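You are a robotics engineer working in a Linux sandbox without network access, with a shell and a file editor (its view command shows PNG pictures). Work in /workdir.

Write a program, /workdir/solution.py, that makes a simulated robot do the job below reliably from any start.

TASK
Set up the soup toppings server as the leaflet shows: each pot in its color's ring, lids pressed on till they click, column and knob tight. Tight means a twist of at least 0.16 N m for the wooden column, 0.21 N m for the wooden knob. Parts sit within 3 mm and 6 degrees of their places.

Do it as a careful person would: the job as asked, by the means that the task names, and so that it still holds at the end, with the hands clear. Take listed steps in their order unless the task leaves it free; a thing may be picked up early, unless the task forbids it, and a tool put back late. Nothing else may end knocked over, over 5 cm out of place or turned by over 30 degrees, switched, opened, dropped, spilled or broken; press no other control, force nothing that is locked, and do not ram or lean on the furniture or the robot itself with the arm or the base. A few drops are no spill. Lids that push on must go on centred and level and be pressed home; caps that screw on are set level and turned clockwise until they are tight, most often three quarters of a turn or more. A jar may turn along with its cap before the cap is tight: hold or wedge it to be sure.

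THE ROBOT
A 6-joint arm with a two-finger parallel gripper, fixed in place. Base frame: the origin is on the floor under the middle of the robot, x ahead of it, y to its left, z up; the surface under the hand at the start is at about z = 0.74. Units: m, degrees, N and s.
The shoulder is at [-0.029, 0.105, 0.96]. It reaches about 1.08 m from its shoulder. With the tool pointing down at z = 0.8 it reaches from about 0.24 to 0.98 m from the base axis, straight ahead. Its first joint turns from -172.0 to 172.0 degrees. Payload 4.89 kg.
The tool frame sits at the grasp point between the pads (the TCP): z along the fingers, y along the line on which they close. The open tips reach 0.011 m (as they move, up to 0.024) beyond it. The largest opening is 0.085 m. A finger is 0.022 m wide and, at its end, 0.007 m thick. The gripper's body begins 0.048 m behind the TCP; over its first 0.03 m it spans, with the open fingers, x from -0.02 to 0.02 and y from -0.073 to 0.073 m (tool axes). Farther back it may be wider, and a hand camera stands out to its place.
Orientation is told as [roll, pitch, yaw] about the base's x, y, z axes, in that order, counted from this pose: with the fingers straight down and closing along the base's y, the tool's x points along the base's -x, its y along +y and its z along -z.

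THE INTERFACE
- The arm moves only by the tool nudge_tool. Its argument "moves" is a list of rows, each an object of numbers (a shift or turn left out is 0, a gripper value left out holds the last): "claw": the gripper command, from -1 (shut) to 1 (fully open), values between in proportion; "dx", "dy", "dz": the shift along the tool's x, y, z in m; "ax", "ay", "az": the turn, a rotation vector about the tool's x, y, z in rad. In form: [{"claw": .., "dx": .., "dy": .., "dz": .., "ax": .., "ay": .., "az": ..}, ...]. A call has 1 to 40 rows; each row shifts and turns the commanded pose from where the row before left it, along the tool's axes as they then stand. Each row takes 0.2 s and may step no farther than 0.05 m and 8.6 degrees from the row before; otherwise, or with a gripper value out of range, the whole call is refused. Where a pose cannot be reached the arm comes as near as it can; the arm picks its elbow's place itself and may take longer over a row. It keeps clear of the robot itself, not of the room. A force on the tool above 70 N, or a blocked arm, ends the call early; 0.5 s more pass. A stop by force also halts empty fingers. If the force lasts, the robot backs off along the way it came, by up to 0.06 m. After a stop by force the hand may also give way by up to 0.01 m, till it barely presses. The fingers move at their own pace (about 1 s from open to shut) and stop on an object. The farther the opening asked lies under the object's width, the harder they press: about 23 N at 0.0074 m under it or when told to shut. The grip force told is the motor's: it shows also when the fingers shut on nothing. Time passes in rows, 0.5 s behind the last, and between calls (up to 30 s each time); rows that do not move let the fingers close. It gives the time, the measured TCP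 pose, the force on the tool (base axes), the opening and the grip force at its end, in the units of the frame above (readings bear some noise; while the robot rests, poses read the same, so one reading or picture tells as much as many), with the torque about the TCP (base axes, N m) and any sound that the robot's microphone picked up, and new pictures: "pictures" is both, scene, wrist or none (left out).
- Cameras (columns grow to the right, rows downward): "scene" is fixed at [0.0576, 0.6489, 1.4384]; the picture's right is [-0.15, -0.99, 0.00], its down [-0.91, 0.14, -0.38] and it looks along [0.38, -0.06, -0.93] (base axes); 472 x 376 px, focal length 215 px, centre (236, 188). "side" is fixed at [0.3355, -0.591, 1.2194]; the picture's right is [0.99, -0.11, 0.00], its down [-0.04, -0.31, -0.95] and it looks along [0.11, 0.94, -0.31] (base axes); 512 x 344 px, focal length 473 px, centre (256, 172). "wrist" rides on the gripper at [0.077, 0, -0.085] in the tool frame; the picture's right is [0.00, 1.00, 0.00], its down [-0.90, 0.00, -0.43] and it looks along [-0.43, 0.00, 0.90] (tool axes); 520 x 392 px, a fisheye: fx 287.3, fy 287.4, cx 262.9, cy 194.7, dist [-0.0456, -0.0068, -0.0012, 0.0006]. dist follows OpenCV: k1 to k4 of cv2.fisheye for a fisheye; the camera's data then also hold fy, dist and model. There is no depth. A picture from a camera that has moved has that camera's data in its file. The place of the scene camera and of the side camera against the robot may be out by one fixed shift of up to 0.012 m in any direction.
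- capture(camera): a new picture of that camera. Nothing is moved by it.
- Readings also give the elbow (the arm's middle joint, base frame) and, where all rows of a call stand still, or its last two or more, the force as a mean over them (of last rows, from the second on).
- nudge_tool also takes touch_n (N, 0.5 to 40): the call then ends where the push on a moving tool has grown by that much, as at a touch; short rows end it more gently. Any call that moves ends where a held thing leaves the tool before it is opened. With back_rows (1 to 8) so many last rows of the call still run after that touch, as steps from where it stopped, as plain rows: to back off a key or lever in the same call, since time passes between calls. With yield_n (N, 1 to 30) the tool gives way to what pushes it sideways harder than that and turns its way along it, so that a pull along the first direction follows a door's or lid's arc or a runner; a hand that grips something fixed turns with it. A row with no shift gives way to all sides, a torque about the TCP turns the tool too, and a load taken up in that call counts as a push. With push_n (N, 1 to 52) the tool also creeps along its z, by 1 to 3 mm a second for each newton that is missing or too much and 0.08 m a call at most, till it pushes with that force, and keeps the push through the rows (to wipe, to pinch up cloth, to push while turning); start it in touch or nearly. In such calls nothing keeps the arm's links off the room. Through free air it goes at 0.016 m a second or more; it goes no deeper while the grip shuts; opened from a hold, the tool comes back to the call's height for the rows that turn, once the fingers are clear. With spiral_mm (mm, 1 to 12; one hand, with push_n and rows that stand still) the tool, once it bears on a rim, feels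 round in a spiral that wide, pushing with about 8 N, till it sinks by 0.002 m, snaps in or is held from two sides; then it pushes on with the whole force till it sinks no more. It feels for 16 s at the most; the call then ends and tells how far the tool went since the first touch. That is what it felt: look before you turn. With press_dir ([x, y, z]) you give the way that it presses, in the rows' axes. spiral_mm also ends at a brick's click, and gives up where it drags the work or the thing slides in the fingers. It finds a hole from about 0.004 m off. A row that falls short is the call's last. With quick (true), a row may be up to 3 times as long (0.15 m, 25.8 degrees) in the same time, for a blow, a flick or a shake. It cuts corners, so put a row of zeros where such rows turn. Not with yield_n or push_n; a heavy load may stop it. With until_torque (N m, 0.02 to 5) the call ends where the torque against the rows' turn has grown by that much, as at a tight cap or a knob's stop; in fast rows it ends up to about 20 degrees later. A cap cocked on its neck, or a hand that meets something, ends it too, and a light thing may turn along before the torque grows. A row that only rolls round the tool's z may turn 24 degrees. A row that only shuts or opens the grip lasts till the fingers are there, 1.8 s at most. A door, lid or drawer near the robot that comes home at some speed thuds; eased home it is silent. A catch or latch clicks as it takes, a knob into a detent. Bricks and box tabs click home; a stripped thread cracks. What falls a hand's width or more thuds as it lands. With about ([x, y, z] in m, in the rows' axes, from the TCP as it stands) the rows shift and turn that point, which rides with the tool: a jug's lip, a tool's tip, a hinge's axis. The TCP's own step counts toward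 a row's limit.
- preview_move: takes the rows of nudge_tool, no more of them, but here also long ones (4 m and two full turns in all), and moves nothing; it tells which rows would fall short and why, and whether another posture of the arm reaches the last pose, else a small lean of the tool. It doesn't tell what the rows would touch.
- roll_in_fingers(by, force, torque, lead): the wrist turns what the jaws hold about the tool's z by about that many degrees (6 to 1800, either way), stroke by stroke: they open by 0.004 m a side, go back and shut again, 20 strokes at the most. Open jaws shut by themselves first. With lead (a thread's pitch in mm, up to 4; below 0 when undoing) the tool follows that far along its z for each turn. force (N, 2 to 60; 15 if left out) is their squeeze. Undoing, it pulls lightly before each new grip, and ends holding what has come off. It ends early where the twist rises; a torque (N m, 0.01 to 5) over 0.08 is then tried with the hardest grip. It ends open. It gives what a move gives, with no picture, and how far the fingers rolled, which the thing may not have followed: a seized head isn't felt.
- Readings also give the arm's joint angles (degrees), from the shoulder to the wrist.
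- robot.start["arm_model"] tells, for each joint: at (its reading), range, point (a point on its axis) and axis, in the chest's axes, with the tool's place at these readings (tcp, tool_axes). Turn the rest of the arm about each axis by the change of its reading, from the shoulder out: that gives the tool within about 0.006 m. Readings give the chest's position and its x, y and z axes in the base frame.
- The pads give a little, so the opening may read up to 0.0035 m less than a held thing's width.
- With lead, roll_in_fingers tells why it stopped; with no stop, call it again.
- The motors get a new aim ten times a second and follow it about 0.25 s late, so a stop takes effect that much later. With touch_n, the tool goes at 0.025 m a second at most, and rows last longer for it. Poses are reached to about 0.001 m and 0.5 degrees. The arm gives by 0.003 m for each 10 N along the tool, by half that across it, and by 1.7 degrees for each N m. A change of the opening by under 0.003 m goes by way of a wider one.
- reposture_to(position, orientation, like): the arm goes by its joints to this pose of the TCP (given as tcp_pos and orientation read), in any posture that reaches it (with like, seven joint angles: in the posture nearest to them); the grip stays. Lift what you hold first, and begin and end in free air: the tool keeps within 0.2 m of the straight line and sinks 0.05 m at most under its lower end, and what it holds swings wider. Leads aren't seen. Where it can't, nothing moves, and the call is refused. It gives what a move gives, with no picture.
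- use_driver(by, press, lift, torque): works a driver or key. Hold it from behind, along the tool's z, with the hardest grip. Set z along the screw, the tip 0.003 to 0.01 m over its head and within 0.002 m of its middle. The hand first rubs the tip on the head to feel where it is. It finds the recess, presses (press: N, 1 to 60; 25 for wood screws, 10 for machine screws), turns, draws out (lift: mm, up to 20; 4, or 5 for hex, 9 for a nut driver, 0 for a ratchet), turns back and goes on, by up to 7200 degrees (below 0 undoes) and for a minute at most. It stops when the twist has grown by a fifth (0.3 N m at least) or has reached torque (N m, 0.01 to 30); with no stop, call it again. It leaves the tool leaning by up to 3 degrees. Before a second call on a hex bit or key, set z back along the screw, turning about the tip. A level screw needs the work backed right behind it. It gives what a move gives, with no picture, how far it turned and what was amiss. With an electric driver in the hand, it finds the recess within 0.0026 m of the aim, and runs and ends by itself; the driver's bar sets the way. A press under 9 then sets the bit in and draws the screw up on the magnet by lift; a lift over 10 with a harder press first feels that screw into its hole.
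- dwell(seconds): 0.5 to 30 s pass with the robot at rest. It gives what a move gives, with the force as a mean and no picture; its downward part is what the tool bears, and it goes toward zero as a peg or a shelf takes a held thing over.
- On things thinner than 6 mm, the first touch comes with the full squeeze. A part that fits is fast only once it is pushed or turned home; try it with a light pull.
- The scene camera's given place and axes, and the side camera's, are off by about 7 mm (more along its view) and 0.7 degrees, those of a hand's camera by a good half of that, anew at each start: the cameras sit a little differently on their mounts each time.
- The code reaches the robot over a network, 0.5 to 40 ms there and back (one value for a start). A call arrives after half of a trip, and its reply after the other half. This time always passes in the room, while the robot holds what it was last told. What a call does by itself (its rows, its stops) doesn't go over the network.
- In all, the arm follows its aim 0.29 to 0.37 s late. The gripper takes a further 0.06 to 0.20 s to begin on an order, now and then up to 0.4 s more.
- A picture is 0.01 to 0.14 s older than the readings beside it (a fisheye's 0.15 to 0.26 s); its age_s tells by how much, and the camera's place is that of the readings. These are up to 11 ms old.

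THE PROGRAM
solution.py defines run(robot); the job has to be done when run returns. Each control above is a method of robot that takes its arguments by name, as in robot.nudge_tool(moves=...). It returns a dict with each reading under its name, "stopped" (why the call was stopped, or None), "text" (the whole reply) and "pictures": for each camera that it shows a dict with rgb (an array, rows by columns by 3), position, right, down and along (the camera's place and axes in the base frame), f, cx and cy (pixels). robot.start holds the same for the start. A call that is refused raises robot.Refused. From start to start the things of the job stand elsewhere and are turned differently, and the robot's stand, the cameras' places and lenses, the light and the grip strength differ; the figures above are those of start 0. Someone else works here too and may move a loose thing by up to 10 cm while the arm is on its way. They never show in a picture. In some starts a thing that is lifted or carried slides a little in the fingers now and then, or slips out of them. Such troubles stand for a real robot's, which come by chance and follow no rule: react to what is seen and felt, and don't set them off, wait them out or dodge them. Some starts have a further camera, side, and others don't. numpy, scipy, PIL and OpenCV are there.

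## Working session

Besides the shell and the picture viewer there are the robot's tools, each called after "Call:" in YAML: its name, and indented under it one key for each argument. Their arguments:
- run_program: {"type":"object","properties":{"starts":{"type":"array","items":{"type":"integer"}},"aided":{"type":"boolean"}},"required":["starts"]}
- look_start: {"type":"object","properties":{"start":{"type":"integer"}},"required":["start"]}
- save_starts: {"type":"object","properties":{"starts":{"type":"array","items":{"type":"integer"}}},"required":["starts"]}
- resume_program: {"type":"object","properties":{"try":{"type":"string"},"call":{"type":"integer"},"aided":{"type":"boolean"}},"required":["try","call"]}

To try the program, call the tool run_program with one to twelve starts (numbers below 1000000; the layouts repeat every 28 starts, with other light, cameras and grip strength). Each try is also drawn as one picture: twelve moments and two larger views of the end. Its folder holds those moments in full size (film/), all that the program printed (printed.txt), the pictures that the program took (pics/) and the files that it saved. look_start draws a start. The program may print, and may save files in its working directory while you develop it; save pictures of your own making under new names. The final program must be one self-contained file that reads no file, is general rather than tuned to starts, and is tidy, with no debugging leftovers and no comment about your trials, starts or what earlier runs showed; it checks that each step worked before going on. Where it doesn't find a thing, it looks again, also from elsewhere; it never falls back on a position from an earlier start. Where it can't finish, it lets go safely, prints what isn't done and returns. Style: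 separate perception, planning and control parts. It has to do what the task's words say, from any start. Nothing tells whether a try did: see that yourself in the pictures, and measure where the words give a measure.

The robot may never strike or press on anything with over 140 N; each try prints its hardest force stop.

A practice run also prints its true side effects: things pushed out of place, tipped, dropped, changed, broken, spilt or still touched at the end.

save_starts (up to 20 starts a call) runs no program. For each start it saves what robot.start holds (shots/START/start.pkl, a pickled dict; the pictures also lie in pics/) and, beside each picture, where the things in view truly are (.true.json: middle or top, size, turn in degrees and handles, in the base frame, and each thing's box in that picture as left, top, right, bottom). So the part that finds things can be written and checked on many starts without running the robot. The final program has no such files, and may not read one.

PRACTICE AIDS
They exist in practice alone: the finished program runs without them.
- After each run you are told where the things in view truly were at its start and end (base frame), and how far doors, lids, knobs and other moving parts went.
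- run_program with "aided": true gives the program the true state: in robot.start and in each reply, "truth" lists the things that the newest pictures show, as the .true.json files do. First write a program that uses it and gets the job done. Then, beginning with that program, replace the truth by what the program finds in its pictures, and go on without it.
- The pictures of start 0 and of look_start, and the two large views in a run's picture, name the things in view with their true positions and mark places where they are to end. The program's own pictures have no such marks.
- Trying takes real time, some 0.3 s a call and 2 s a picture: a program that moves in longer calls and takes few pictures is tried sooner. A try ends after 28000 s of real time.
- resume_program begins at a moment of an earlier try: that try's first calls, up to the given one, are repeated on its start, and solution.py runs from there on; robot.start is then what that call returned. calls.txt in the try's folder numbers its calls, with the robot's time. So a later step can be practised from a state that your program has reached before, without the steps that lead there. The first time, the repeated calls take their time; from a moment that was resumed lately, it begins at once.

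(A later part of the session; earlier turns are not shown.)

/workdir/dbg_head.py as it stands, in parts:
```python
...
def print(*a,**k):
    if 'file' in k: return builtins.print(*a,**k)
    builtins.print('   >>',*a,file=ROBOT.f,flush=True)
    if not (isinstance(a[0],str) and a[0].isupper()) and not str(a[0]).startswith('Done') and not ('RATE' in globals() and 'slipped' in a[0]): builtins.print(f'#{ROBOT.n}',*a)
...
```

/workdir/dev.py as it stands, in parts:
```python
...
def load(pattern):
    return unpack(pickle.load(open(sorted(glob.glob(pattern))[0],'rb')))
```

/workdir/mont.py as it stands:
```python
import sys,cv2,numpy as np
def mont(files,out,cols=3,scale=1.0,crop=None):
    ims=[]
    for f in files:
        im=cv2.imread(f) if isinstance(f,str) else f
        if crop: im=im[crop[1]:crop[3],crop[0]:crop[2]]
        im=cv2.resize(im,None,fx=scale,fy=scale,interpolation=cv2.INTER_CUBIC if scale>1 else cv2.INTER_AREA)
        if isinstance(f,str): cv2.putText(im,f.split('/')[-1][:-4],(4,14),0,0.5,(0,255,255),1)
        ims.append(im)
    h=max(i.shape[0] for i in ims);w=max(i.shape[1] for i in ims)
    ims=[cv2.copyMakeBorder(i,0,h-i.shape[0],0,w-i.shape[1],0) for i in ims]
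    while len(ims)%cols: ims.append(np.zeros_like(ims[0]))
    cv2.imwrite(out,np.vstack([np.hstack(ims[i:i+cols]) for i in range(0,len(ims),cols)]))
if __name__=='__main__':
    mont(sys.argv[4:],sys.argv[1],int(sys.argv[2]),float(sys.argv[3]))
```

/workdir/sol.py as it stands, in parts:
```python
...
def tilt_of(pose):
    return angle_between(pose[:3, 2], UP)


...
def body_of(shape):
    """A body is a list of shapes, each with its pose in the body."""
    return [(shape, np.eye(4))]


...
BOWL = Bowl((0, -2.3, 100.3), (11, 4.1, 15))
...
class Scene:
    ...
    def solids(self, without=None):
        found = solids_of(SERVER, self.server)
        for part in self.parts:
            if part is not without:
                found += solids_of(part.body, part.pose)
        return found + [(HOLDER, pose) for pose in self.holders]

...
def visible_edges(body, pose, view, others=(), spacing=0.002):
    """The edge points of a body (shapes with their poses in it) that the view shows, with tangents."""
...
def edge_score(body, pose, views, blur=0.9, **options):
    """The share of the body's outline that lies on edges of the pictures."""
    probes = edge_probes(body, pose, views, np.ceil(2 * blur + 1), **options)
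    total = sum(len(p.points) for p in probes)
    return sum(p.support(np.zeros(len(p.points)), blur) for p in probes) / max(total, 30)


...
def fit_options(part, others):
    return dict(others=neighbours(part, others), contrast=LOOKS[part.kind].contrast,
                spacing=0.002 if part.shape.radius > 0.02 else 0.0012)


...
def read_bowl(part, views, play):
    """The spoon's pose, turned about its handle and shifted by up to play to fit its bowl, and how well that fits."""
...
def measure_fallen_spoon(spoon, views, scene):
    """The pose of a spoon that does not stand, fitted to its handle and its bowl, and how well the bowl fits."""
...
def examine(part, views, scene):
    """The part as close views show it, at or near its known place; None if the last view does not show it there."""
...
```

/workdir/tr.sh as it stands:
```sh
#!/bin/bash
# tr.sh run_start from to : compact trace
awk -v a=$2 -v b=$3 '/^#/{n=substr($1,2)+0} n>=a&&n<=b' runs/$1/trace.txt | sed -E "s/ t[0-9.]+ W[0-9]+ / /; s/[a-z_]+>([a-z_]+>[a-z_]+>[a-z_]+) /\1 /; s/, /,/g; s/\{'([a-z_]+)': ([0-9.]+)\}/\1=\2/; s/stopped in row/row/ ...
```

View /workdir/v/v1.png

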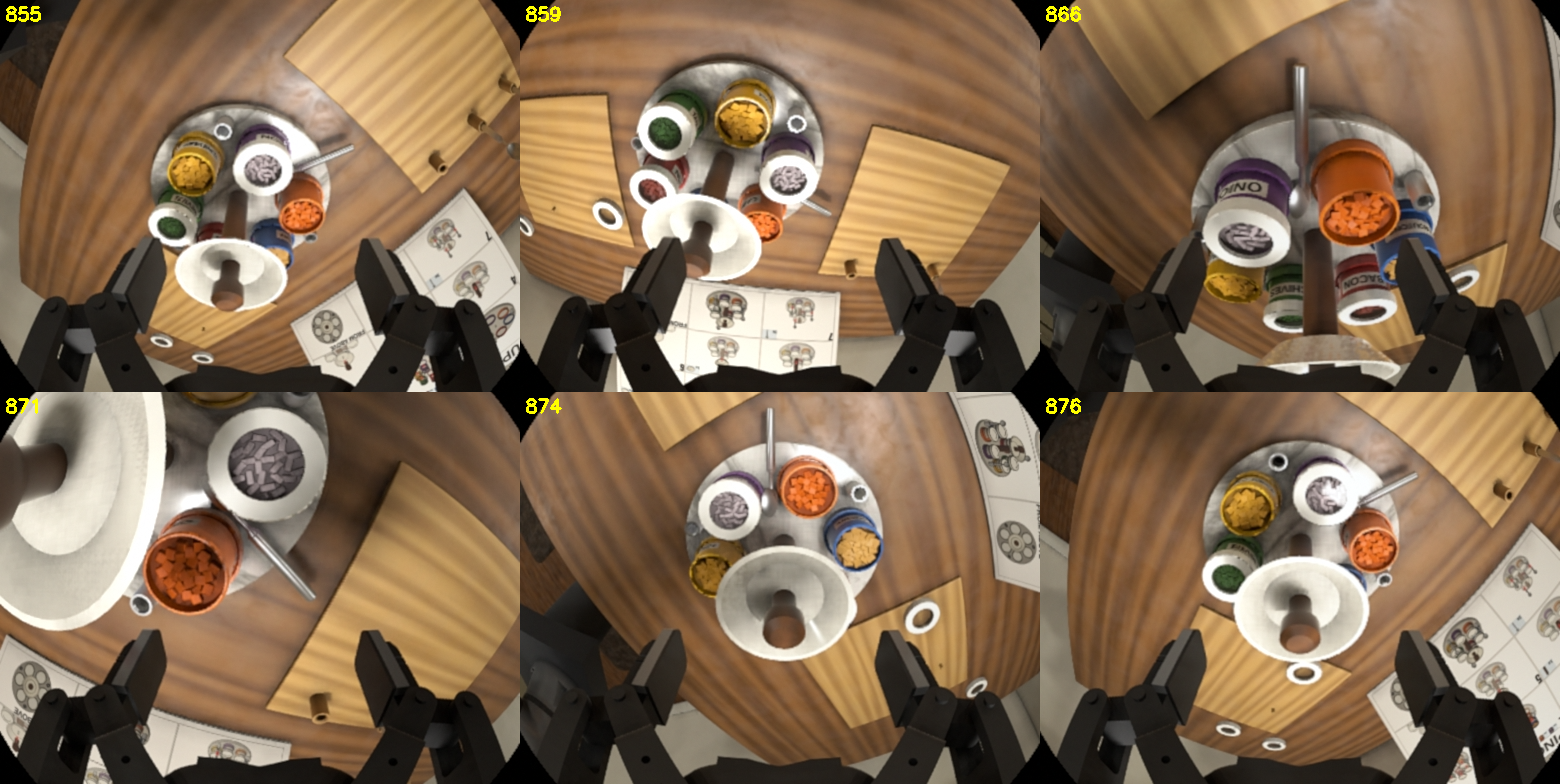

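```bash
cd /workdir; grep -n "^def \|^class " src/e_find.py src/d_camera.py; sed -n '/^def read_bowl/,/^def sight_foot/p' src/e_find.py | head -120
```

```text
src/e_find.py:7:def ramp(values, low, high):
src/e_find.py:11:def to_hsv(rgb):
src/e_find.py:17:def chroma(rgb):
src/e_find.py:23:def paleness(rgb):
src/e_find.py:28:def tint(rgb, colour):
src/e_find.py:35:def wood_colour(view):
src/e_find.py:42:def relative_levels(view):
src/e_find.py:47:def vividness(view):
src/e_find.py:54:def plainness(view):
src/e_find.py:58:def whiteness(view):
src/e_find.py:62:def darkness(view):
src/e_find.py:69:def dark_wood(view):
src/e_find.py:76:def greyness(view):
src/e_find.py:83:def woodiness(view):
src/e_find.py:88:def edge_directions(image, faint):
src/e_find.py:95:class Plan:
src/e_find.py:170:def ring_tints(pose, view):
src/e_find.py:177:def find_server(view, table):
src/e_find.py:195:def showing(views, server):
src/e_find.py:200:def fit_server(server, views, others):
src/e_find.py:206:def calibrate(server, views):
src/e_find.py:214:def server_is_at(server, views, others):
src/e_find.py:222:def fit_border(views, images, pose, marks, stages):
src/e_find.py:247:def find_leaflet(views, server, facing):
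src/e_find.py:258:def find_table_top(views, leaflet):
src/e_find.py:270:class Look:
src/e_find.py:299:def free_cells(kind, views, plan, scene, without):
src/e_find.py:311:def spot_standing(kind, views, plan, table, allowed, count):
src/e_find.py:330:def spot_lying(kind, views, plan, table, allowed, count):
src/e_find.py:347:def best_views(part, views, count=5):
src/e_find.py:353:def neighbours(part, solids, reach=0.13):
src/e_find.py:358:def fit_options(part, others):
src/e_find.py:363:def blurs_for(part, views, reach=0.004):
src/e_find.py:369:def measure_standing(part, views, others, level_enough):
src/e_find.py:390:def measure_lying(part, views, others):
src/e_find.py:402:def measure_perched(part, views, others):
src/e_find.py:412:def roughness(pose, views, others):
src/e_find.py:426:def is_at_rest(part, scene, without):
src/e_find.py:436:def measure(part, views, scene, without, level_enough=1.0):
src/e_find.py:460:def pot_side(pose, view, heights, others):
src/e_find.py:471:def pot_tints(part, others):
src/e_find.py:481:def has_colour_of(guess, part, scene):
src/e_find.py:490:def read_label(part, views, others):
src/e_find.py:507:def is_credible(part, scene, without=None):
src/e_find.py:515:def candidates(kind, views, plan, scene, count, lying, without=None):
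src/e_find.py:529:def distinct(parts):
src/e_find.py:536:def detect(kind, views, plan, scene, count):
src/e_find.py:547:def whereabouts(part, views, plan, scene):
src/e_find.py:554:def name_colours(scene):
src/e_find.py:567:def read_bowl(part, views, play):
src/e_find.py:587:def measure_fallen_spoon(spoon, views, scene):
src/e_find.py:604:def match_of(part, views, others):
src/e_find.py:608:def examine(part, views, scene):
src/e_find.py:624:def measure_hold(part, hold, view):
src/e_find.py:657:def shows_handle(holds):
src/e_find.py:662:def pinch_height(hold):
src/e_find.py:667:def sight_foot(hold, views):
src/e_find.py:703:def swung_onto(hold, sight, least, most):
src/e_find.py:719:def measure_spoon_hold(hold, views):
src/e_find.py:730:def measure_seated(part, seat, views, others, rise=0.002):
src/d_camera.py:6:class View:
src/d_camera.py:120:def visible_edges(body, pose, view, others=(), spacing=0.002):
src/d_camera.py:138:class EdgeProbe:
src/d_camera.py:181:def nudged(pose, change):
src/d_camera.py:186:def edge_probes(body, pose, views, reach, others=(), contrast=10.0, spacing=0.002):
src/d_camera.py:195:def edge_score(body, pose, views, blur=0.9, **options):
src/d_camera.py:202:def fit_edges(body, pose, views, spread, blurs=(2.5, 1.5, 1.0, 0.7), mount_spread=None, prior=None, **options):
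src/d_camera.py:244:def slide_search(body, pose, views, span, step=0.001, axes=np.eye(3)[:2], blur=1.2, **options):
def read_bowl(part, views, play):
    """The spoon's pose, turned about its handle and shifted by up to play to fit its bowl, and how well that fits."""
    ticks = np.linspace(-play, play, 1 + 2 * min(round(play / 0.0003), 9))
    shifts = np.array([(x, y, 0) for x in ticks for y in ticks if np.hypot(x, y) <= play + 1e-6])
    views = [view for view in views if view.shows(apply(part.pose, BOWL.centre), 30)]

    def support(pose):
        total = np.zeros(len(shifts))
        for view in views:
            points, tangents, _ = BOWL.edges(apply(inverse(pose), view.eye), 0.00195)
            probe = EdgeProbe(view, apply(pose, points), tangents @ pose[:3, :3].T, 4 + round(4000 * play), 6.0)
            total += probe.support(shifts @ probe.gain.T, 1.0) / len(points) / len(views)
        return total

    poses = [part.pose @ turn("z", yaw) for yaw in range(0, 360, 2)]
    scores = np.array([support(pose) for pose in poses])
    best = np.argmax(sum(np.roll(scores.max(axis=1), k) for k in range(-2, 3)))
    return moved(poses[best], shifts[np.argmax(scores[best])]), float(scores[best].max())


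def measure_fallen_spoon(spoon, views, scene):
    """The pose of a spoon that does not stand, fitted to its handle and its bowl, and how well the bowl fits."""
    body, options = body_of(spoon.shape) + body_of(BOWL), fit_options(spoon, scene.solids(spoon))
    pose, match = read_bowl(spoon, views, play=0.004)
    pose = fit_edges(body, pose, views, (0.002, 0.002, 0.003, 4, 4, 4), (2, 1.2, 0.8),
                     prior=spoon.pose @ turn("z", yaw_of(inverse(spoon.pose) @ pose)), **options)
    middle, axis = apply(pose, spoon.shape.height / 2 * UP), pose[:3, 2]
    afloat = wrap(middle[2] - scene.table - spoon.shape.outline[1, 0], BOARD)
    # Shiny metal tells its slant badly, but its height tells whether it lies flat.
    if lean_of(pose) > 84 and abs(afloat) < 0.0024 and middle[2] < scene.table + 2 * BOARD:
        flat = frame(middle - afloat * UP, swing(axis, axis * (1, 1, 0)) @ pose[:3, :3])
        pose = fit_edges(body, flat @ shift(z=-spoon.shape.height / 2), views, (0.002, 0.002, 0, 0, 0, 3),
                         (2, 1.2, 0.8), **options)
    level = along(place_of(pose), pose[:3, 2])
    return level @ turn("z", round(yaw_of(inverse(level) @ pose), -1)), match


def match_of(part, views, others):
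    return edge_score(part.body, part.pose, views, **fit_options(part, others))


def examine(part, views, scene):
    """The part as close views show it, at or near its known place; None if the last view does not show it there."""
    others = scene.solids(part)
    options = fit_options(part, others)
    pose = slide_search(part.body, part.pose, views, 0.012, step=0.0015, blur=2.0, **options)
    earlier = part.views[:3] if flat_distance(place_of(pose), place_of(part.pose)) < 0.004 else []
    seen = measure(dataclasses.replace(part, pose=pose), views + earlier, scene, part)
    for level in (scene.table, scene.table + BOARD):
        if lean_of(seen.pose) < 1 and abs(seen.lowest - level) < 0.003:
            rested = moved(seen.pose, (level - seen.lowest) * UP)
            seen.pose = fit_edges(part.body, rested, views, (0.002, 0.002, 0, 0, 0, 0), (2.0, 1.2, 0.8), **options)
    seen.match = match_of(seen, views[-1:], others)
    seen.pose = moved(seen.pose, max(scene.table - seen.lowest, 0) * UP)
    return seen if seen.match > 0.85 * LOOKS[part.kind].match else None


def measure_hold(part, hold, view):
    """The held part's pose in the tool frame; it may have slid down between the pads, or swung round them."""
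    views, options = [view.from_tool()], fit_options(part, [])
    down = -view.tool[2, :3] * (1, 0, 1)
    pinch = shift(z=fingertip_reach(view.opening) - 0.008)

    def swung(pivot, sag=0.0):
        return pinch @ turn("x", sag) @ turn("y", pivot) @ inverse(pinch) @ hold

    def best_fit(starts, spread, blurs=(3, 1.8, 1.0, 0.8)):
        poses = [fit_edges(part.body, start, views, spread, blurs, **options) for start in starts]
        return max(((pose, edge_score(part.body, pose, views, **options)) for pose in poses), key=lambda fit: fit[1])

    if part.kind == "dish":
        # It is held by its wall alone, so it may also sag and slide outward.
        starts = [swung(pivot, sag) for pivot in (0, -10, 10) for sag in (0, -6, 6, -12, 12)]
        pose, match = best_fit(starts, (0.004, 0.004, 0.004, 5, 5, 5), (6, 4, 2.5, 1.5, 1.0, 0.8))
        change = place_of(pose) - place_of(hold)
        print("HOLDS", round(match, 2), np.round(change * 1000, 1))
        if match < 0.35:
            return hold
        return pose if np.linalg.norm(change) > 0.0035 else moved(hold, change / 2)
    unmoved, match = best_fit([hold], (0.0003, 0.0003, 0.0002, 0.3, 0.3, 0))
    starts = [moved(swung(pivot), slid * down)
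              for pivot in (0, -6, 6, -12, 12, -20, 20) for slid in np.arange(0, 0.025, 0.002)]
    starts.sort(key=lambda pose: -edge_score(part.body, pose, views, blur=2.5, **options))
    pose, other_match = best_fit(starts[:6], (0.0003, 0.0003, 0.0005, 0.3, 1.0, 0))
    print("HOLDS", round(match, 2), round(other_match, 2), np.round(place_of(unmoved) - place_of(hold), 4) * 1000, np.round(place_of(pose) - place_of(hold), 4) * 1000, round(angle_between(pose[:3, 2], hold[:3, 2]), 1))
    if other_match > match + 0.08:
        return pose
    return moved(hold, 0.5 * (place_of(unmoved) - place_of(hold)) * (1, 0, 0))


def shows_handle(holds):
    """Whether the hand camera sees the handle of a spoon that is held like this, past its bowl and the fingers."""
    return holds[..., 0, 2] < 0.3


def pinch_height(hold):
    """How far over its foot the fingertips cross the held spoon."""
    return apply(inverse(hold), fingertip_reach(0) * UP)[2]


def sight_foot(hold, views):
```

```bash
cd /workdir; sed -n '/^def visible_edges/,$p' src/d_camera.py; cat t_a6.py; cat dev.py; cat ed.py
```

```text
def visible_edges(body, pose, view, others=(), spacing=0.002):
    """The edge points of a body (shapes with their poses in it) that the view shows, with tangents."""
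    solids = solids_of(body, pose)
    points, tangents, outward = [], [], []
    for shape, where in solids:
        p, t, n = shape.edges(apply(inverse(where), view.eye), spacing)
        points.append(apply(where, p))
        tangents.append(t @ where[:3, :3].T)
        outward.append(n @ where[:3, :3].T)
    points, tangents, outward = map(np.concatenate, (points, tangents, outward))
    keep = view.shows(points)
    lifted = points + 0.0005 * outward
    for shape, where in solids + list(others):
        back = inverse(where)
        keep[keep] = ~shape.hides(apply(back, lifted[keep]), apply(back, view.eye))
    return points[keep], tangents[keep]


class EdgeProbe:
    """The colour edges that cross the normals of a body's projected outline in one view."""

    STEP = 0.5

    def __init__(self, view, points, tangents, reach, contrast):
        self.view, self.points = view, points
        pixels = view.project(points)
        course = unit(view.project(points + 1e-4 * tangents) - pixels)
        normals = course[:, ::-1] * (1, -1)
        # Pixels that an edge moves along its normal for each metre that its point moves.
        self.gain = np.stack([np.sum((view.project(points + 1e-4 * axis) - pixels) * normals, axis=1)
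                              for axis in np.eye(3)], axis=1) / 1e-4
        self.steps = np.arange(-reach, reach + self.STEP / 2, self.STEP)
        wide = np.arange(-reach - 1, reach + 1 + self.STEP / 2, self.STEP)
        line = pixels[:, None] + wide[None, :, None] * normals[:, None]
        left, middle, right = (view.sample(line + side * course[:, None]) for side in (-1.2, 0, 1.2))
        mean = (left + middle + right) / 3
        light = np.sqrt(np.clip(mean[:, 1:-1].mean(axis=2), 30, None) / 120)
        across = np.linalg.norm(mean[:, 2:] - mean[:, :-2], axis=2) / light
        askew = np.linalg.norm(right - left, axis=2)[:, 1:-1] / 2.4 / light
        a, b, c = across[:, :-2], across[:, 1:-1], across[:, 2:]
        peak = (b >= a) & (b > c)
        self.offsets = self.steps + self.STEP * np.where(peak, (a - c) / np.minimum(a - 2 * b + c, -1e-6) / 2, 0)
        clear = np.maximum(b - 1.5 * askew[:, 1:-1], 0)
        self.strength = np.where(peak, clear ** 2 / (clear ** 2 + contrast ** 2), 0)
        self.strength *= np.sqrt(b / np.maximum(b.max(axis=1, keepdims=True), 1e-6)) * 0.5 + 0.5

    def pull(self, offsets, blur):
        """Toward which offset each point is drawn from its present one, and how firmly."""
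        weights = self.strength * np.exp(-0.5 * ((self.offsets - offsets[:, None]) / blur) ** 2)
        total = weights.sum(axis=1)
        return (weights * self.offsets).sum(axis=1) / (total + 1e-9), total / (total + 0.25)

    def support(self, offsets, blur):
        """The mean edge strength for each row of candidate offsets."""
        kernel = np.exp(-0.5 * ((self.offsets[:, None] - self.steps[None, :, None]) / blur) ** 2)
        table = (kernel * self.strength[:, None]).max(axis=2)
        index = np.round((offsets - self.steps[0]) / self.STEP).astype(int)
        inside = (index >= 0) & (index < len(self.steps))
        return (table[np.arange(len(table)), np.clip(index, 0, len(self.steps) - 1)] * inside).sum(axis=-1)


def nudged(pose, change):
    """The pose shifted by change[:3] and turned about its origin by the rotation vector change[3:]."""
    return frame(place_of(pose) + change[:3], Rotation.from_rotvec(change[3:]).as_matrix() @ pose[:3, :3])


def edge_probes(body, pose, views, reach, others=(), contrast=10.0, spacing=0.002):
    probes = []
    for view in views:
        points, tangents = visible_edges(body, pose, view, others, spacing)
        if len(points) > 3:
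            probes.append(EdgeProbe(view, points, tangents, reach, contrast))
    return probes


def edge_score(body, pose, views, blur=0.9, **options):
    """The share of the body's outline that lies on edges of the pictures."""
    probes = edge_probes(body, pose, views, np.ceil(2 * blur + 1), **options)
    total = sum(len(p.points) for p in probes)
    return sum(p.support(np.zeros(len(p.points)), blur) for p in probes) / max(total, 30)


def fit_edges(body, pose, views, spread, blurs=(2.5, 1.5, 1.0, 0.7), mount_spread=None, prior=None, **options):
    """Moves the body onto the pictures' edges; returns its pose.

    spread is how far the pose may be from the prior: x, y, z in metres, then the turns about them
    in degrees. With mount_spread (metres, degrees) the views' camera mount is fitted too.
    """
    sigma = np.r_[spread[:3], np.radians(spread[3:])]
    if mount_spread is not None:
        sigma = np.r_[sigma, [mount_spread[0]] * 3, [np.radians(mount_spread[1])] * 3]
    stiffness = 1 / np.maximum(sigma, 1e-7) ** 2
    prior = pose if prior is None else prior
    for blur in blurs:
        probes = edge_probes(body, pose, views, np.ceil(2.5 * blur + 1), **options)
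        if not probes:
            break
        jacobians = []
        for p in probes:
            columns = [p.gain, np.cross(p.points - place_of(pose), p.gain)]
            if mount_spread is not None:
                axes = p.view.given[:3, :3]
                columns += [-p.gain @ axes, -np.cross(p.points - p.view.eye, p.gain) @ axes]
            jacobians.append(np.hstack(columns))
        away = np.r_[place_of(pose) - place_of(prior), Rotation.from_matrix(pose[:3, :3] @ prior[:3, :3].T).as_rotvec()]
        if mount_spread is not None:
            mount = views[0].mount
            away = np.r_[away, place_of(mount), Rotation.from_matrix(mount[:3, :3]).as_rotvec()]
        change = np.zeros(len(sigma))
        for _ in range(10):
            normal, right = np.diag(stiffness), -stiffness * away
            for p, jacobian in zip(probes, jacobians):
                target, weight = p.pull(jacobian @ change, blur)
                weighted = jacobian.T * weight / (2.0 + blur ** 2)
                normal, right = normal + weighted @ jacobian, right + weighted @ target
            change = np.linalg.solve(normal, right)
        pose = nudged(pose, change[:6])
        if mount_spread is not None:
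            mount = nudged(views[0].mount, change[6:])
            for view in views:
                view.mount = mount
    return pose


def slide_search(body, pose, views, span, step=0.001, axes=np.eye(3)[:2], blur=1.2, **options):
    """The body's pose after the best shift along the given axes, each by up to span."""
    nearest = min(np.linalg.norm(view.eye - place_of(pose)) / view.focal[0] for view in views)
    probes = edge_probes(body, pose, views, np.ceil(1.5 * span / nearest + 2), **options)
    ticks = np.arange(-span, span + step / 2, step)
    shifts = np.array(list(itertools.product(ticks, repeat=len(axes)))) @ axes
    if not probes:
        return pose
    score = sum(p.support(shifts @ p.gain.T, blur) for p in probes)
    return moved(pose, shifts[np.argmax(score)])

from dev import *
import time
start=pickle.load(open('shots/24/start.pkl','rb')); K=Kinematics(start)
for f in sorted(glob.glob('runs/028_start52/d0[123]*_examine.pkl'))[3:]:
    part,views,sc=load(f); p=[q for q in sc.parts if q.colour=='green'][0]; p.pose=examine(p,views,sc).pose
    pl=Planner(K,sc); t=time.time()
    cl=pl.choose_clearing(p,'lay'); g=pl.choose_grip(p,cl,views[-1].tool,(),'lay')
    print(f[-17:],np.round(p.middle,3),round(bearing(p.pose[:3,2])),np.round(place_of(cl),3),g and (round(g.cost,1),round(angle_between((p.pose@g.tool)[:3,2],-UP)),round(bearing((cl@g.turn)[:3,2]))),round(time.time()-t,1))
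from sol import *
import pickle, json, glob
from mont import mont
R0=np.diag([-1.,1,-1])
def toolpose(r): return frame(r['tcp_pos'],Rotation.from_euler('xyz',r['orientation'],degrees=True).as_matrix()@R0)
def mkview(r,mount=None): return View(r['pictures']['wrist'],toolpose(r),r['gripper_width'],mount)
def overlay(view,items,scale=3,size=None,others=(),centre=None):
    im=cv2.resize(view.rgb[:,:,::-1],None,fx=scale,fy=scale,interpolation=cv2.INTER_CUBIC)
    allp=[]
    for body,pose in items:
        p,_=visible_edges(body,pose,view,others,0.002)
        uv=(view.project(p)+0.5)*scale-0.5; allp.append(uv)
        for u in uv: cv2.circle(im,(int(u[0]*16),int(u[1]*16)),10,(255,255,0),-1,cv2.LINE_AA,4)
    if size:
        allp=np.concatenate(allp)
        c=(allp.min(0)+allp.max(0))/2 if len(allp) else (view.project(place_of(items[0][1]))*scale)
        if centre is not None: c=view.project(np.array(centre,float))*scale
        M=np.float32([[1,0,int(size/2-c[0])],[0,1,int(size/2-c[1])]])
        im=cv2.warpAffine(im,M,(size,size))
    return im
def fit_dims(make,x0,views,sig,blurs=(2,1.5,1,0.7,0.7),**kw):
    """make(x)->(body,pose). dims through numeric derivative of unfiltered edge points"""
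    x=np.array(x0,float);sig=np.array(sig,float)
    for blur in blurs:
        N=np.diag(1/sig**2);data=[]
        body,pose=make(x)
        for v in views:
            p,t=visible_edges(body,pose,v,(),0.0015)
            if len(p)<4: continue
            pr=EdgeProbe(v,p,t,np.ceil(2.5*blur+1),kw.get('contrast',10))
            def allpts(b,po):
                return np.concatenate([apply(po@l,s.edges(apply(inverse(po@l),v.eye),0.0015)[0]) for s,l in b if s.rims or s.sides])
            from scipy.spatial import cKDTree
            J=[]
            for i in range(len(x)):
                y=x.copy();y[i]+=1e-3;q=allpts(*make(y));_,j=cKDTree(q).query(p)
                J.append(np.clip(np.sum((q[j]-p)*pr.gain,1)/1e-3,-10,10))
            data.append((pr,np.array(J).T))
        ch=np.zeros(len(x))
        for _ in range(15):
            A=N.copy();b=-(x-x0)/sig**2
            for pr,J in data:
                t,w=pr.pull(J@ch,blur);A+=(J.T*w)@J/2;b+=(J.T*w)@t/2
            ch=np.linalg.solve(A,b)
        x=x+ch
    return x,np.sqrt(np.diag(np.linalg.inv(A)))
def truth(s):
    th={}
    for c in ['scene','side','wrist']:
        for t in json.load(open(f'shots/{s%28}/pics/000_{c}.true.json'))['things']: th[(t['name'],tuple(t['centre']))]=t
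    return list(th.values())
SURV=[1,2,3,4,5,6,7,8,9,10,11,12,15,16,19,21]
def survey(s,mount=None):
    log=pickle.load(open(glob.glob(f'runs/01[12]_start{s}/log.pkl')[0],'rb'))
    return [mkview(d,mount) for n,k,d in log if d.get('pictures')]
def tpose(t):
    return shift(*t['centre'])@turn('z',t['yaw'])
def tserver(s):
    t=[t for t in truth(s) if 'server' in t['name']][0]
    return shift(*t['centre'][:2],.762)@turn('z',t['yaw'])
def mstr(m): return f"{np.round(m[:3,3]*1000,1)} {np.round(np.degrees(Rotation.from_matrix(m[:3,:3]).as_rotvec()),2)}"
np.set_printoptions(suppress=True,linewidth=200,precision=4)
def unpack(x):
    if isinstance(x,list): return [unpack(y) for y in x]
    if isinstance(x,tuple) and x and isinstance(x[0],str):
        if x[0]=='view':
            v=View.__new__(View);v.__dict__.update(x[2]);v.rgb=cv2.imdecode(x[1],1);v.image=cv2.GaussianBlur(v.rgb.astype(np.float32),(0,0),0.6);return v
        if x[0]=='part': return Part(**{k:unpack(v) for k,v in x[1].items()})
        if x[0]=='scene': return Scene(x[1],x[2],unpack(x[3]),*x[4:])
    return x
def load(pattern):
    return unpack(pickle.load(open(sorted(glob.glob(pattern))[0],'rb')))
def sub(f,a,b):
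    f='src/'+[x for x in __import__('os').listdir('src') if x.startswith(f)][0]
    s=open(f).read(); assert s.count(a)==1,(f,a,s.count(a)); open(f,'w').write(s.replace(a,b))
def between(f,a,b,new):
    f='src/'+[x for x in __import__('os').listdir('src') if x.startswith(f)][0]
    s=open(f).read(); assert s.count(a)==1,(f,a,s.count(a)); i=s.index(a); j=s.index(b,i+1) if b else len(s); open(f,'w').write(s[:i]+new+s[j:])
```

```bash
cd /workdir; cp -r src src_bak30; nproc; cat > t_a9.py <<'E'
from dev import *
import builtins,sol
from multiprocessing import Pool
sol.print=lambda *a,**k:None
def f(fn):
    try: part,views,sc=load(fn)
    except Exception as e: return None
    if part.kind!='spoon' or part.in_holder: return None
    p=[q for q in sc.parts if q.kind=='spoon' and np.allclose(q.pose,part.pose)]
    if not p: return None
    p=p[0]; p.views=part.views
    s=examine(p,views,sc)
    if s is None: return None
    p.pose=s.pose
    pose,m=measure_fallen_spoon(p,views,sc)
    o=fit_options(p,sc.solids(p))
    b,_=read_bowl(p,views,0.004)
    n=sum(len(visible_edges(body_of(BOWL),b,v,o['others'])[0]) for v in views); n0=sum(len(visible_edges(body_of(BOWL),b,v)[0]) for v in views)
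    return f"{fn[5:-12]} {np.round(p.middle,3)} t{tilt_of(p.pose):.0f} {'P' if p.perched else ' '} m{s.match:.2f} bowl {m:.2f} vis {n}/{n0} occl {edge_score(body_of(BOWL),b,views,blur=1.0,others=o['others'],contrast=6.0):.2f} handle {edge_score(body_of(p.shape),pose,views,**o):.2f}"
fs=sorted(glob.glob('runs/030_*/*_examine.pkl')+glob.glob('runs/028_*/*_examine.pkl'))
with Pool(6) as P:
    for r in P.map(f,fs,4):
        if r: builtins.print(r)
E
time python3 - < t_a9.py
```

```text
2
028_start11/d0745 [0.72  0.586 0.75 ] t85 P m0.34 bowl 0.29 vis 162/162 occl 0.31 handle 0.33
028_start11/d0753 [0.616 0.697 0.748] t104 P m0.24 bowl 0.28 vis 165/165 occl 0.29 handle 0.35
028_start11/d0760 [0.744 0.566 0.745] t93 P m0.25 bowl 0.30 vis 166/166 occl 0.33 handle 0.40
028_start11/d0781 [0.633 0.68  0.748] t87 P m0.31 bowl 0.21 vis 165/165 occl 0.25 handle 0.40
028_start11/d0788 [0.674 0.633 0.749] t86 P m0.30 bowl 0.28 vis 164/164 occl 0.28 handle 0.35
028_start11/d0856 [0.742 0.563 0.76 ] t75   m0.40 bowl 0.21 vis 142/142 occl 0.23 handle 0.23
030_start13/d0871 [0.397 0.491 0.772] t81 P m0.28 bowl 0.23 vis 84/142 occl 0.30 handle 0.36
030_start13/d0892 [0.398 0.489 0.764] t91 P m0.31 bowl 0.22 vis 63/211 occl 0.34 handle 0.42
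030_start13/d1000 [0.283 0.365 0.748] t87   m0.52 bowl 0.59 vis 142/142 occl 0.61 handle 0.30
030_start13/d1006 [0.283 0.366 0.748] t87   m0.51 bowl 0.58 vis 140/140 occl 0.61 handle 0.33
030_start24/d0649 [0.389 0.564 0.751] t91   m0.36 bowl 0.49 vis 138/138 occl 0.52 handle 0.44
030_start24/d0655 [0.389 0.564 0.751] t91   m0.36 bowl 0.51 vis 140/140 occl 0.53 handle 0.43
030_start5/d0765 [0.379 0.424 0.746] t89   m0.42 bowl 0.57 vis 141/141 occl 0.60 handle 0.27
030_start5/d0783 [0.379 0.424 0.747] t88   m0.43 bowl 0.57 vis 141/141 occl 0.61 handle 0.31
030_start5/d0808 [0.34  0.463 0.745] t92   m0.46 bowl 0.63 vis 213/213 occl 0.68 handle 0.35
030_start5/d0814 [0.34  0.463 0.745] t92   m0.43 bowl 0.63 vis 212/212 occl 0.66 handle 0.32
030_start5/d0873 [0.521 0.692 0.748] t91   m0.41 bowl 0.67 vis 139/139 occl 0.69 handle 0.31
030_start5/d0891 [0.52  0.691 0.748] t92   m0.32 bowl 0.69 vis 139/139 occl 0.70 handle 0.34
030_start5/d0916 [0.465 0.672 0.745] t93   m0.40 bowl 0.53 vis 212/212 occl 0.54 handle 0.45
030_start5/d0922 [0.463 0.674 0.745] t94   m0.46 bowl 0.57 vis 213/213 occl 0.59 handle 0.43
030_start5/d0931 [0.463 0.673 0.745] t94   m0.47 bowl 0.54 vis 212/212 occl 0.57 handle 0.43
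030_start5/d0940 [0.463 0.673 0.745] t93   m0.46 bowl 0.53 vis 212/212 occl 0.58 handle 0.43
030_start5/d0949 [0.465 0.672 0.745] t93   m0.40 bowl 0.52 vis 212/212 occl 0.58 handle 0.42
030_start5/d0958 [0.465 0.672 0.745] t93   m0.38 bowl 0.52 vis 212/212 occl 0.56 handle 0.43
030_start5/d0968 [0.463 0.674 0.745] t94   m0.48 bowl 0.52 vis 212/212 occl 0.55 handle 0.42
030_start5/d0996 [0.436 0.723 0.745] t91   m0.36 bowl 0.68 vis 212/212 occl 0.69 handle 0.44
030_start5/d1002 [0.436 0.722 0.745] t91   m0.35 bowl 0.67 vis 213/213 occl 0.70 handle 0.40
030_start5/d1012 [0.436 0.723 0.745] t91   m0.32 bowl 0.70 vis 211/211 occl 0.73 handle 0.42
030_start5/d1021 [0.436 0.722 0.745] t91   m0.34 bowl 0.72 vis 211/211 occl 0.74 handle 0.41
030_start5/d1031 [0.436 0.722 0.745] t91   m0.38 bowl 0.71 vis 212/212 occl 0.73 handle 0.43
030_start5/d1041 [0.436 0.722 0.745] t91   m0.34 bowl 0.70 vis 213/213 occl 0.71 handle 0.40
030_start5/d1052 [0.436 0.722 0.745] t91   m0.33 bowl 0.66 vis 213/213 occl 0.68 handle 0.42
030_start5/d1083 [0.391 0.76  0.745] t90   m0.44 bowl 0.68 vis 213/213 occl 0.69 handle 0.46
030_start5/d1092 [0.391 0.76  0.745] t91   m0.44 bowl 0.69 vis 211/211 occl 0.67 handle 0.45
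030_start5/d1104 [0.391 0.76  0.745] t91   m0.45 bowl 0.69 vis 213/213 occl 0.71 handle 0.45
030_start5/d1116 [0.391 0.76  0.745] t91   m0.42 bowl 0.70 vis 213/213 occl 0.72 handle 0.46
030_start5/d1128 [0.391 0.76  0.745] t91   m0.45 bowl 0.73 vis 211/211 occl 0.75 handle 0.48
030_start5/d1140 [0.391 0.76  0.745] t91   m0.41 bowl 0.75 vis 211/211 occl 0.77 handle 0.46
030_start5/d1153 [0.391 0.76  0.745] t91   m0.45 bowl 0.74 vis 212/212 occl 0.75 handle 0.45
030_start5/d1197 [0.382 0.783 0.745] t91   m0.28 bowl 0.65 vis 211/211 occl 0.67 handle 0.40
030_start5/d1206 [0.382 0.783 0.745] t91   m0.28 bowl 0.67 vis 213/213 occl 0.66 handle 0.46
030_start5/d1240 [0.028 0.593 0.745] t89   m0.26 bowl 0.62 vis 139/139 occl 0.63 handle 0.33
030_start5/d1246 [0.029 0.592 0.745] t90   m0.28 bowl 0.71 vis 211/211 occl 0.72 handle 0.37
030_start9/d1163 [0.535 0.739 0.746] t98 P m0.28 bowl 0.35 vis 188/188 occl 0.33 handle 0.35
030_start9/d1171 [0.595 0.688 0.745] t93 P m0.28 bowl 0.33 vis 190/190 occl 0.32 handle 0.37
030_start9/d1179 [0.54  0.735 0.746] t99 P m0.29 bowl 0.27 vis 187/187 occl 0.25 handle 0.40
030_start9/d1209 [0.522 0.671 0.747] t88   m0.52 bowl 0.70 vis 143/143 occl 0.72 handle 0.35
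030_start9/d1227 [0.597 0.686 0.746] t97 P m0.28 bowl 0.26 vis 164/164 occl 0.26 handle 0.38
030_start9/d1234 [0.675 0.621 0.746] t98 P m0.28 bowl 0.33 vis 164/164 occl 0.33 handle 0.34
030_start9/d1255 [0.597 0.686 0.746] t99 P m0.28 bowl 0.30 vis 188/188 occl 0.31 handle 0.36
030_start9/d1263 [0.54  0.735 0.746] t99 P m0.29 bowl 0.25 vis 186/186 occl 0.25 handle 0.40
030_start9/d1271 [0.536 0.738 0.746] t99 P m0.27 bowl 0.32 vis 187/187 occl 0.32 handle 0.38
030_start9/d1301 [0.522 0.671 0.747] t88   m0.47 bowl 0.67 vis 142/142 occl 0.67 handle 0.35
real	2m23.749s
user	4m37.172s
sys	0m3.873s
```

```bash
cd /workdir; ./tr.sh 030_start5 916 1260 175 | grep -v "look_from\|None\|INBOWL\|PERCH" | head -120
```

```text
 >> EXAMINE spoon [0.4246 0.7133 0.7487] [-0.1 -0.2 -0.3] t93 m0.40
 >> GRIP spoon seat cost 14.4 pitch 56 open 0.032 turn -60
 >> EXAMINE spoon [0.4235 0.7141 0.7449] [-0.4 0.5 4.3] t94 m0.46
 >> GRIP spoon seat cost 14.4 pitch 56 open 0.032 turn -60
#923 grasp>travel [0.4953,0.6415,0.8263] [-0.1,33.7,-45.8] F[0.0,0.0,-0.1] T[-0.01,0.0,0.04] w0.0317 
#924 take>grasp touch_n=3 [0.4684,0.6657,0.7734] [0.3,34.0,-46.0] F[0.5,0.2,1.1] T[-0.01,-0.03,0.02] w0.0317 row 15: touch 
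#925 take>grasp [0.4941,0.6409,0.8269] [0.4,34.0,-46.0] F[0.7,-0.6,-0.9] T[-0.03,-0.01,0.02] w0.0317 
 >> GRIP spoon seat cost 34.0 pitch 56 open 0.032 turn -60
 >> EXAMINE spoon [0.4237 0.714 0.7449] [-0.7 0.6 4.1] t94 m0.47
 >> GRIP spoon seat cost 34.4 pitch 56 open 0.032 turn -50
#932 grasp>travel [0.4933,0.6417,0.8261] [0.1,34.2,-46.1] F[-0.9,-0.1,1.1] T[0.01,-0.03,0.02] w0.0323 
#933 take>grasp touch_n=3 [0.4696,0.6658,0.7734] [-0.4,33.9,-46.3] F[0.4,-0.2,-0.4] T[-0.01,-0.01,0.02] w0.0323 row 14: touch 
#934 take>grasp [0.493,0.6414,0.8263] [-0.2,33.9,-46.3] F[-0.1,-0.7,0.0] T[-0.02,0.02,-0.05] w0.0323 
 >> GRIP spoon stand cost 50.9 pitch 56 open 0.032 turn 10
 >> EXAMINE spoon [0.4234 0.7143 0.7449] [-0.3 0.1 3.6] t93 m0.46
 >> GRIP spoon stand cost 51.3 pitch 56 open 0.032 turn 0
#941 grasp>travel [0.4962,0.6411,0.8266] [-0.2,34.1,-45.7] F[0.2,-0.4,-0.1] T[-0.01,0.02,0.0] w0.0318 
#942 take>grasp touch_n=3 [0.469,0.6651,0.7734] [-0.2,34.0,-45.6] F[0.8,-0.6,1.6] T[0.0,0.01,0.02] w0.0318 row 15: touch 
#943 take>grasp [0.4953,0.6397,0.8268] [0.1,34.1,-45.6] F[1.4,-0.4,0.3] T[-0.03,-0.02,-0.01] w0.0318 
 >> GRIP spoon stand cost 70.9 pitch 56 open 0.032 turn 0
 >> EXAMINE spoon [0.4242 0.7132 0.7449] [ 0.1 -0.3 3.9] t93 m0.40
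 >> GRIP spoon stand cost 71.3 pitch 56 open 0.032 turn 0
#950 grasp>travel [0.495,0.64,0.8259] [-0.2,33.9,-45.7] F[0.6,-0.4,0.7] T[0.01,0.03,0.03] w0.0323 
#951 take>grasp touch_n=3 [0.4696,0.6669,0.7734] [0.0,34.0,-45.5] F[0.6,1.2,-0.8] T[-0.02,0.02,-0.02] w0.0323 row 15: touch 
#952 take>grasp [0.4945,0.6418,0.8264] [0.0,33.9,-45.5] F[0.4,0.1,0.2] T[0.0,0.01,0.02] w0.0323 
 >> GRIP spoon lay cost 80.3 pitch 90 open 0.032 turn -100
 >> EXAMINE spoon [0.4239 0.7134 0.7449] [ 0.5 -0.3 3.6] t93 m0.38
 >> GRIP spoon lay cost 80.4 pitch 90 open 0.032 turn -100
#959 grasp>travel [0.4633,0.6731,0.8363] [0.1,-0.5,134.1] F[-0.4,-0.3,0.0] T[-0.02,-0.01,0.0] w0.0324 
#960 take>grasp touch_n=3 [0.4636,0.6734,0.7712] [-0.3,-0.1,134.5] F[0.2,0.1,1.2] T[-0.07,0.03,0.02] w0.0324 
#961 grasp>settle touch_n=4 [0.4636,0.6733,0.7711] [0.2,0.2,134.0] F[1.0,-0.5,0.3] T[-0.02,-0.02,-0.01] w0.0324 row 2: touch 
#962 take>grasp [0.4629,0.6734,0.8362] [-0.4,-0.1,134.0] F[0.7,-0.5,0.5] T[-0.01,-0.01,0.01] w0.0324 
 >> GRIP spoon lay cost 100.3 pitch 90 open 0.032 turn -100
 >> EXAMINE spoon [0.4236 0.7142 0.7449] [-0.6 0.5 4.8] t94 m0.48
 >> GRIP spoon lay cost 100.4 pitch 90 open 0.032 turn -110
#969 grasp>travel [0.463,0.6724,0.8366] [0.0,-0.4,133.8] F[-1.0,-0.3,0.8] T[-0.02,0.02,-0.01] w0.0321 
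#970 take>grasp touch_n=3 [0.4645,0.6724,0.7714] [0.1,0.3,134.2] F[0.8,0.2,-0.2] T[-0.01,-0.01,0.03] w0.0321 row 15: touch 
#971 take>grasp [0.4633,0.6741,0.8346] [0.0,0.3,134.2] F[-0.7,-0.3,-0.2] T[-0.02,0.02,-0.02] w0.0321 
 >> Moved spoon False
#972 drag>travel [0.4638,0.6714,0.8462] [0.3,0.1,39.7] F[0.1,0.5,-0.2] T[-0.02,0.0,0.03] w0.0 
#973 pick_up>drag touch_n=3 [0.4629,0.674,0.7836] [0.0,-0.2,40.3] F[0.1,-0.5,1.6] T[0.01,-0.02,0.0] w0.0 
#974 pick_up>drag>slide touch_n=2 [0.4638,0.6739,0.7728] [0.0,-0.2,40.3] F[-0.1,-0.8,-0.2] T[-0.02,-0.03,-0.02] w0.0 row 8: touch 
#975 install>pick_up>drag {'push_n': 4,'press_dir': [0.0034906514152237317,-0.0,0.9999939076577903]} [0.4638,0.6738,0.7727] [0.1,-0.3,40.3] F[-0.32,0.66,3.71] T[0.02,-0.01,-0.
#976 pick_up>drag>slide {'touch_n': 10,'push_n': 4,'press_dir': [0.0034906514152237317,-0.0,0.9999939076577903]} [0.4346,0.7246,0.7724] [-0.1,-0.2,40.3] F[0.2,-1.6,4.9] T[-0.0
#977 pick_up>drag>slide [0.4336,0.7245,0.7744] [0.0,-0.2,40.3] F[0.2,0.7,-0.1] T[0.0,-0.01,0.0] w0.0 
#978 drag>withdraw [0.4345,0.7257,0.8438] [0.0,-0.2,40.3] F[-0.7,0.6,-1.0] T[0.02,-0.03,0.01] w0.0 
 >> LYING [(array([0.435,0.721],dtype=float32),np.float64(0.66)),(array([0.505,0.691],dtype=float32),np.float64(0.39)),(array([0.48 ,0.728],dtype=float32),np.float64(0.38)),(a
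 >> WHERE spoon ['[0.435 0.723 0.746] t89 m0.44']
 >> EXAMINE spoon [0.3964 0.7654 0.7449] [ 0.8 -0. 1.1] t91 m0.36
 >> GRIP spoon seat cost 19.2 pitch 64 open 0.032 turn -60
 >> EXAMINE spoon [0.3975 0.765 0.7449] [ 0.1 -0.2 1.2] t91 m0.35
 >> GRIP spoon seat cost 19.0 pitch 64 open 0.032 turn -60
#1003 grasp>travel [0.4588,0.6988,0.8314] [0.5,26.0,-47.5] F[-0.3,-0.4,0.8] T[0.0,-0.02,0.02] w0.0326 
#1004 take>grasp touch_n=3 [0.4367,0.7208,0.7737] [-0.3,25.9,-47.7] F[0.2,-0.3,0.8] T[0.01,0.03,-0.03] w0.0326 
#1005 grasp>settle touch_n=4 [0.437,0.7207,0.7737] [-0.3,26.0,-47.7] F[-0.9,-1.3,0.1] T[0.0,0.02,0.03] w0.0326 row 2: touch 
#1006 take>grasp [0.4581,0.7,0.8312] [-0.2,26.0,-47.7] F[0.7,0.2,0.2] T[-0.02,-0.01,0.01] w0.0326 
 >> GRIP spoon seat cost 38.5 pitch 64 open 0.032 turn -60
 >> EXAMINE spoon [0.3971 0.7655 0.7449] [ 0.2 -0.4 1.1] t91 m0.32
 >> GRIP spoon seat cost 38.8 pitch 64 open 0.032 turn -60
#1013 grasp>travel [0.4559,0.6987,0.832] [-0.2,25.9,-48.1] F[0.1,-0.8,-0.1] T[-0.01,-0.02,0.01] w0.0314 
#1014 take>grasp touch_n=3 [0.4382,0.7206,0.7738] [0.1,26.2,-48.3] F[-0.3,0.2,1.6] T[-0.02,0.03,0.0] w0.0314 row 15: touch 
#1015 take>grasp [0.4578,0.6982,0.8312] [-0.1,25.9,-48.0] F[-0.8,0.2,0.6] T[-0.02,-0.02,-0.02] w0.0314 
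 >> GRIP spoon stand cost 55.2 pitch 64 open 0.032 turn -10
 >> EXAMINE spoon [0.3969 0.766 0.7449] [ 0.7 -1.1 1.4] t91 m0.34
 >> GRIP spoon stand cost 55.7 pitch 64 open 0.032 turn -10
#1022 grasp>travel [0.4563,0.6993,0.8299] [0.1,26.0,-47.9] F[-0.2,-0.9,-0.1] T[-0.01,0.0,-0.01] w0.0321 
#1023 take>grasp touch_n=3 [0.4367,0.7191,0.7738] [0.1,26.0,-47.9] F[-0.1,0.5,0.1] T[0.0,-0.05,-0.01] w0.0321 
#1024 grasp>settle touch_n=4 [0.4367,0.7202,0.7736] [0.0,26.0,-47.9] F[0.1,0.2,0.6] T[0.03,0.0,0.0] w0.0321 row 2: touch 
#1025 take>grasp [0.4563,0.6997,0.8303] [0.1,26.0,-47.9] F[-0.1,-0.9,0.0] T[0.04,0.0,0.02] w0.0321 
 >> GRIP spoon stand cost 75.2 pitch 64 open 0.032 turn -10
 >> EXAMINE spoon [0.3965 0.7661 0.7449] [ 1.3 -1.3 1.6] t91 m0.38
 >> GRIP spoon stand cost 76.1 pitch 64 open 0.032 turn -10
#1032 grasp>travel [0.4578,0.6984,0.8312] [-0.3,25.8,-47.9] F[0.3,-0.5,0.8] T[0.01,-0.03,0.0] w0.0323 
#1033 take>grasp touch_n=3 [0.4393,0.7197,0.7737] [0.1,26.1,-47.7] F[-0.5,0.0,0.3] T[-0.04,0.0,-0.04] w0.0323 
#1034 grasp>settle touch_n=4 [0.4388,0.7205,0.7736] [0.0,26.1,-47.7] F[-0.3,-0.6,-0.1] T[0.01,0.01,0.0] w0.0323 row 2: touch 
#1035 take>grasp [0.4593,0.6983,0.8315] [0.0,26.1,-47.7] F[-0.5,-0.4,-0.5] T[0.0,0.0,-0.03] w0.0323 
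 >> GRIP spoon lay cost 80.3 pitch 90 open 0.032 turn -110
 >> EXAMINE spoon [0.3976 0.7651 0.7449] [ 0.2 -0.3 1.3] t91 m0.34
 >> GRIP spoon lay cost 80.4 pitch 90 open 0.032 turn -110
#1042 grasp>travel [0.4271,0.7332,0.836] [0.1,0.2,132.1] F[0.6,0.1,-0.3] T[0.0,-0.01,0.01] w0.032 
#1043 take>grasp touch_n=3 [0.4273,0.7312,0.7717] [0.1,0.1,132.0] F[0.1,0.7,0.5] T[-0.05,-0.01,0.02] w0.032 
#1044 grasp>settle touch_n=4 [0.4274,0.7312,0.7714] [0.1,0.1,132.0] F[0.3,0.2,0.8] T[-0.02,0.01,-0.01] w0.032 row 2: touch 
#1045 take>grasp [0.426,0.7324,0.8357] [0.0,0.1,132.0] F[-0.2,-0.2,0.4] T[-0.01,-0.01,-0.04] w0.032 
 >> GRIP spoon lay cost 100.3 pitch 90 open 0.032 turn -110
 >> EXAMINE spoon [0.3977 0.765 0.7449] [-0. -0.4 0.9] t91 m0.33
 >> GRIP spoon lay cost 100.4 pitch 90 open 0.032 turn -110
#1053 grasp>travel [0.4271,0.7324,0.8354] [0.1,0.0,132.4] F[-0.9,0.3,-0.4] T[0.02,-0.01,0.0] w0.0326 
#1054 take>grasp touch_n=3 [0.4288,0.7303,0.7727] [0.1,0.0,132.3] F[-0.6,-1.0,-0.1] T[0.0,-0.01,0.0] w0.0326 
#1055 grasp>settle touch_n=4 [0.429,0.7311,0.7713] [0.0,0.0,132.3] F[-0.9,0.4,1.2] T[-0.02,0.01,-0.03] w0.0326 row 2: touch 
#1056 take>grasp [0.4276,0.7318,0.8358] [-0.1,0.0,132.3] F[0.1,0.0,0.3] T[0.01,-0.05,0.01] w0.0326 
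 >> Moved spoon False
#1057 drag>travel [0.4527,0.7032,0.8429] [19.9,-0.1,39.7] F[-1.1,0.4,1.2] T[-0.03,-0.02,0.01] w0.0 
#1058 pick_up>drag touch_n=3 [0.4389,0.7204,0.7834] [20.2,0.4,40.3] F[0.6,0.0,-0.6] T[-0.01,0.0,0.0] w0.0 
#1059 pick_up>drag>slide touch_n=2 [0.4386,0.7203,0.7723] [20.2,0.4,40.3] F[-0.3,0.3,1.5] T[0.01,-0.01,0.01] w0.0 row 8: touch 
#1060 install>pick_up>drag {'push_n': 4,'press_dir': [-0.006981260297961561,-0.3452897843249966,0.9384701523465991]} [0.4382,0.7203,0.7723] [20.3,0.3,40.3] F[0.05,-0.82,3.69] 
#1061 pick_up>drag>slide {'touch_n': 10,'push_n': 4,'press_dir': [-0.006981260297961561,-0.3452897843249966,0.9384701523465991]} [0.394,0.758,0.7724] [20.2,0.3,40.3] F[0.8,-1.
#1062 pick_up>drag>slide [0.3928,0.7579,0.7744] [20.2,0.3,40.3] F[0.3,0.7,-0.2] T[-0.01,0.01,-0.02] w0.0 
#1063 drag>withdraw [0.409,0.7407,0.84] [20.2,0.4,40.3] F[-1.0,0.5,0.3] T[0.03,0.01,0.03] w0.0 
 >> LYING [(array([0.392,0.757],dtype=float32),np.float64(0.7)),(array([0.419,0.687],dtype=float32),np.float64(0.4)),(array([0.462,0.727],dtype=float32),np.float64(0.36))]
 >> WHERE spoon ['[0.392 0.759 0.747] t87 m0.41']
 >> EXAMINE spoon [0.3526 0.8009 0.7449] [-0.4 1.5 0.3] t90 m0.44
 >> GRIP spoon seat cost 15.3 pitch 56 open 0.032 turn -70
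 >> EXAMINE spoon [0.3528 0.8022 0.7449] [-0.8 0.2 1.2] t91 m0.44
 >> GRIP spoon seat cost 15.2 pitch 56 open 0.032 turn -70
#1093 grasp>travel [0.4223,0.7268,0.8264] [-0.4,33.7,-48.3] F[-0.7,0.8,0.5] T[-0.04,-0.01,-0.04] w0.0318 
#1094 take>grasp touch_n=3 [0.3972,0.7534,0.7733] [0.0,34.0,-48.0] F[0.8,-0.2,-0.3] T[-0.02,0.02,0.02] w0.0318 row 15: touch 
#1095 take>grasp [0.4212,0.7257,0.8268] [0.1,34.1,-48.0] F[0.8,-0.5,-0.2] T[0.0,0.0,0.01] w0.0318 
 >> GRIP spoon seat cost 34.8 pitch 56 open 0.032 turn -70
 >> EXAMINE spoon [0.3529 0.8021 0.7449] [-0.8 0.2 1.2] t91 m0.45
 >> GRIP spoon seat cost 35.2 pitch 56 open 0.032 turn -70
#1105 grasp>travel [0.4211,0.7266,0.826] [0.0,33.8,-48.1] F[0.7,-0.5,0.3] T[-0.02,0.01,0.0] w0.0323 
#1106 take>grasp touch_n=3 [0.3974,0.7529,0.7735] [0.3,34.1,-47.8] F[0.9,-0.4,0.5] T[0.0,-0.01,0.0] w0.0323 row 14: touch 
#1107 take>grasp [0.4215,0.7263,0.8269] [0.4,34.1,-47.8] F[-0.1,-0.4,0.1] T[0.0,0.0,-0.02] w0.0323 
 >> GRIP spoon stand cost 51.7 pitch 56 open 0.032 turn -10
 >> EXAMINE spoon [0.353 0.8021 0.7449] [-0.8 0.3 1.2] t91 m0.42
 >> GRIP spoon stand cost 52.3 pitch 56 open 0.032 turn -10
#1117 grasp>travel [0.4209,0.7279,0.8275] [0.0,33.9,-48.1] F[0.0,-0.5,-0.3] T[0.03,-0.01,-0.01] w0.0325 
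#1118 take>grasp touch_n=3 [0.3964,0.7523,0.7732] [0.0,33.9,-48.0] F[-0.1,-0.5,0.9] T[0.02,0.03,0.01] w0.0325 row 15: touch 
#1119 take>grasp [0.4206,0.7273,0.8252] [0.0,33.9,-48.0] F[0.1,-0.4,0.2] T[-0.01,0.04,0.01] w0.0325 
 >> GRIP spoon stand cost 71.9 pitch 56 open 0.032 turn -10
```

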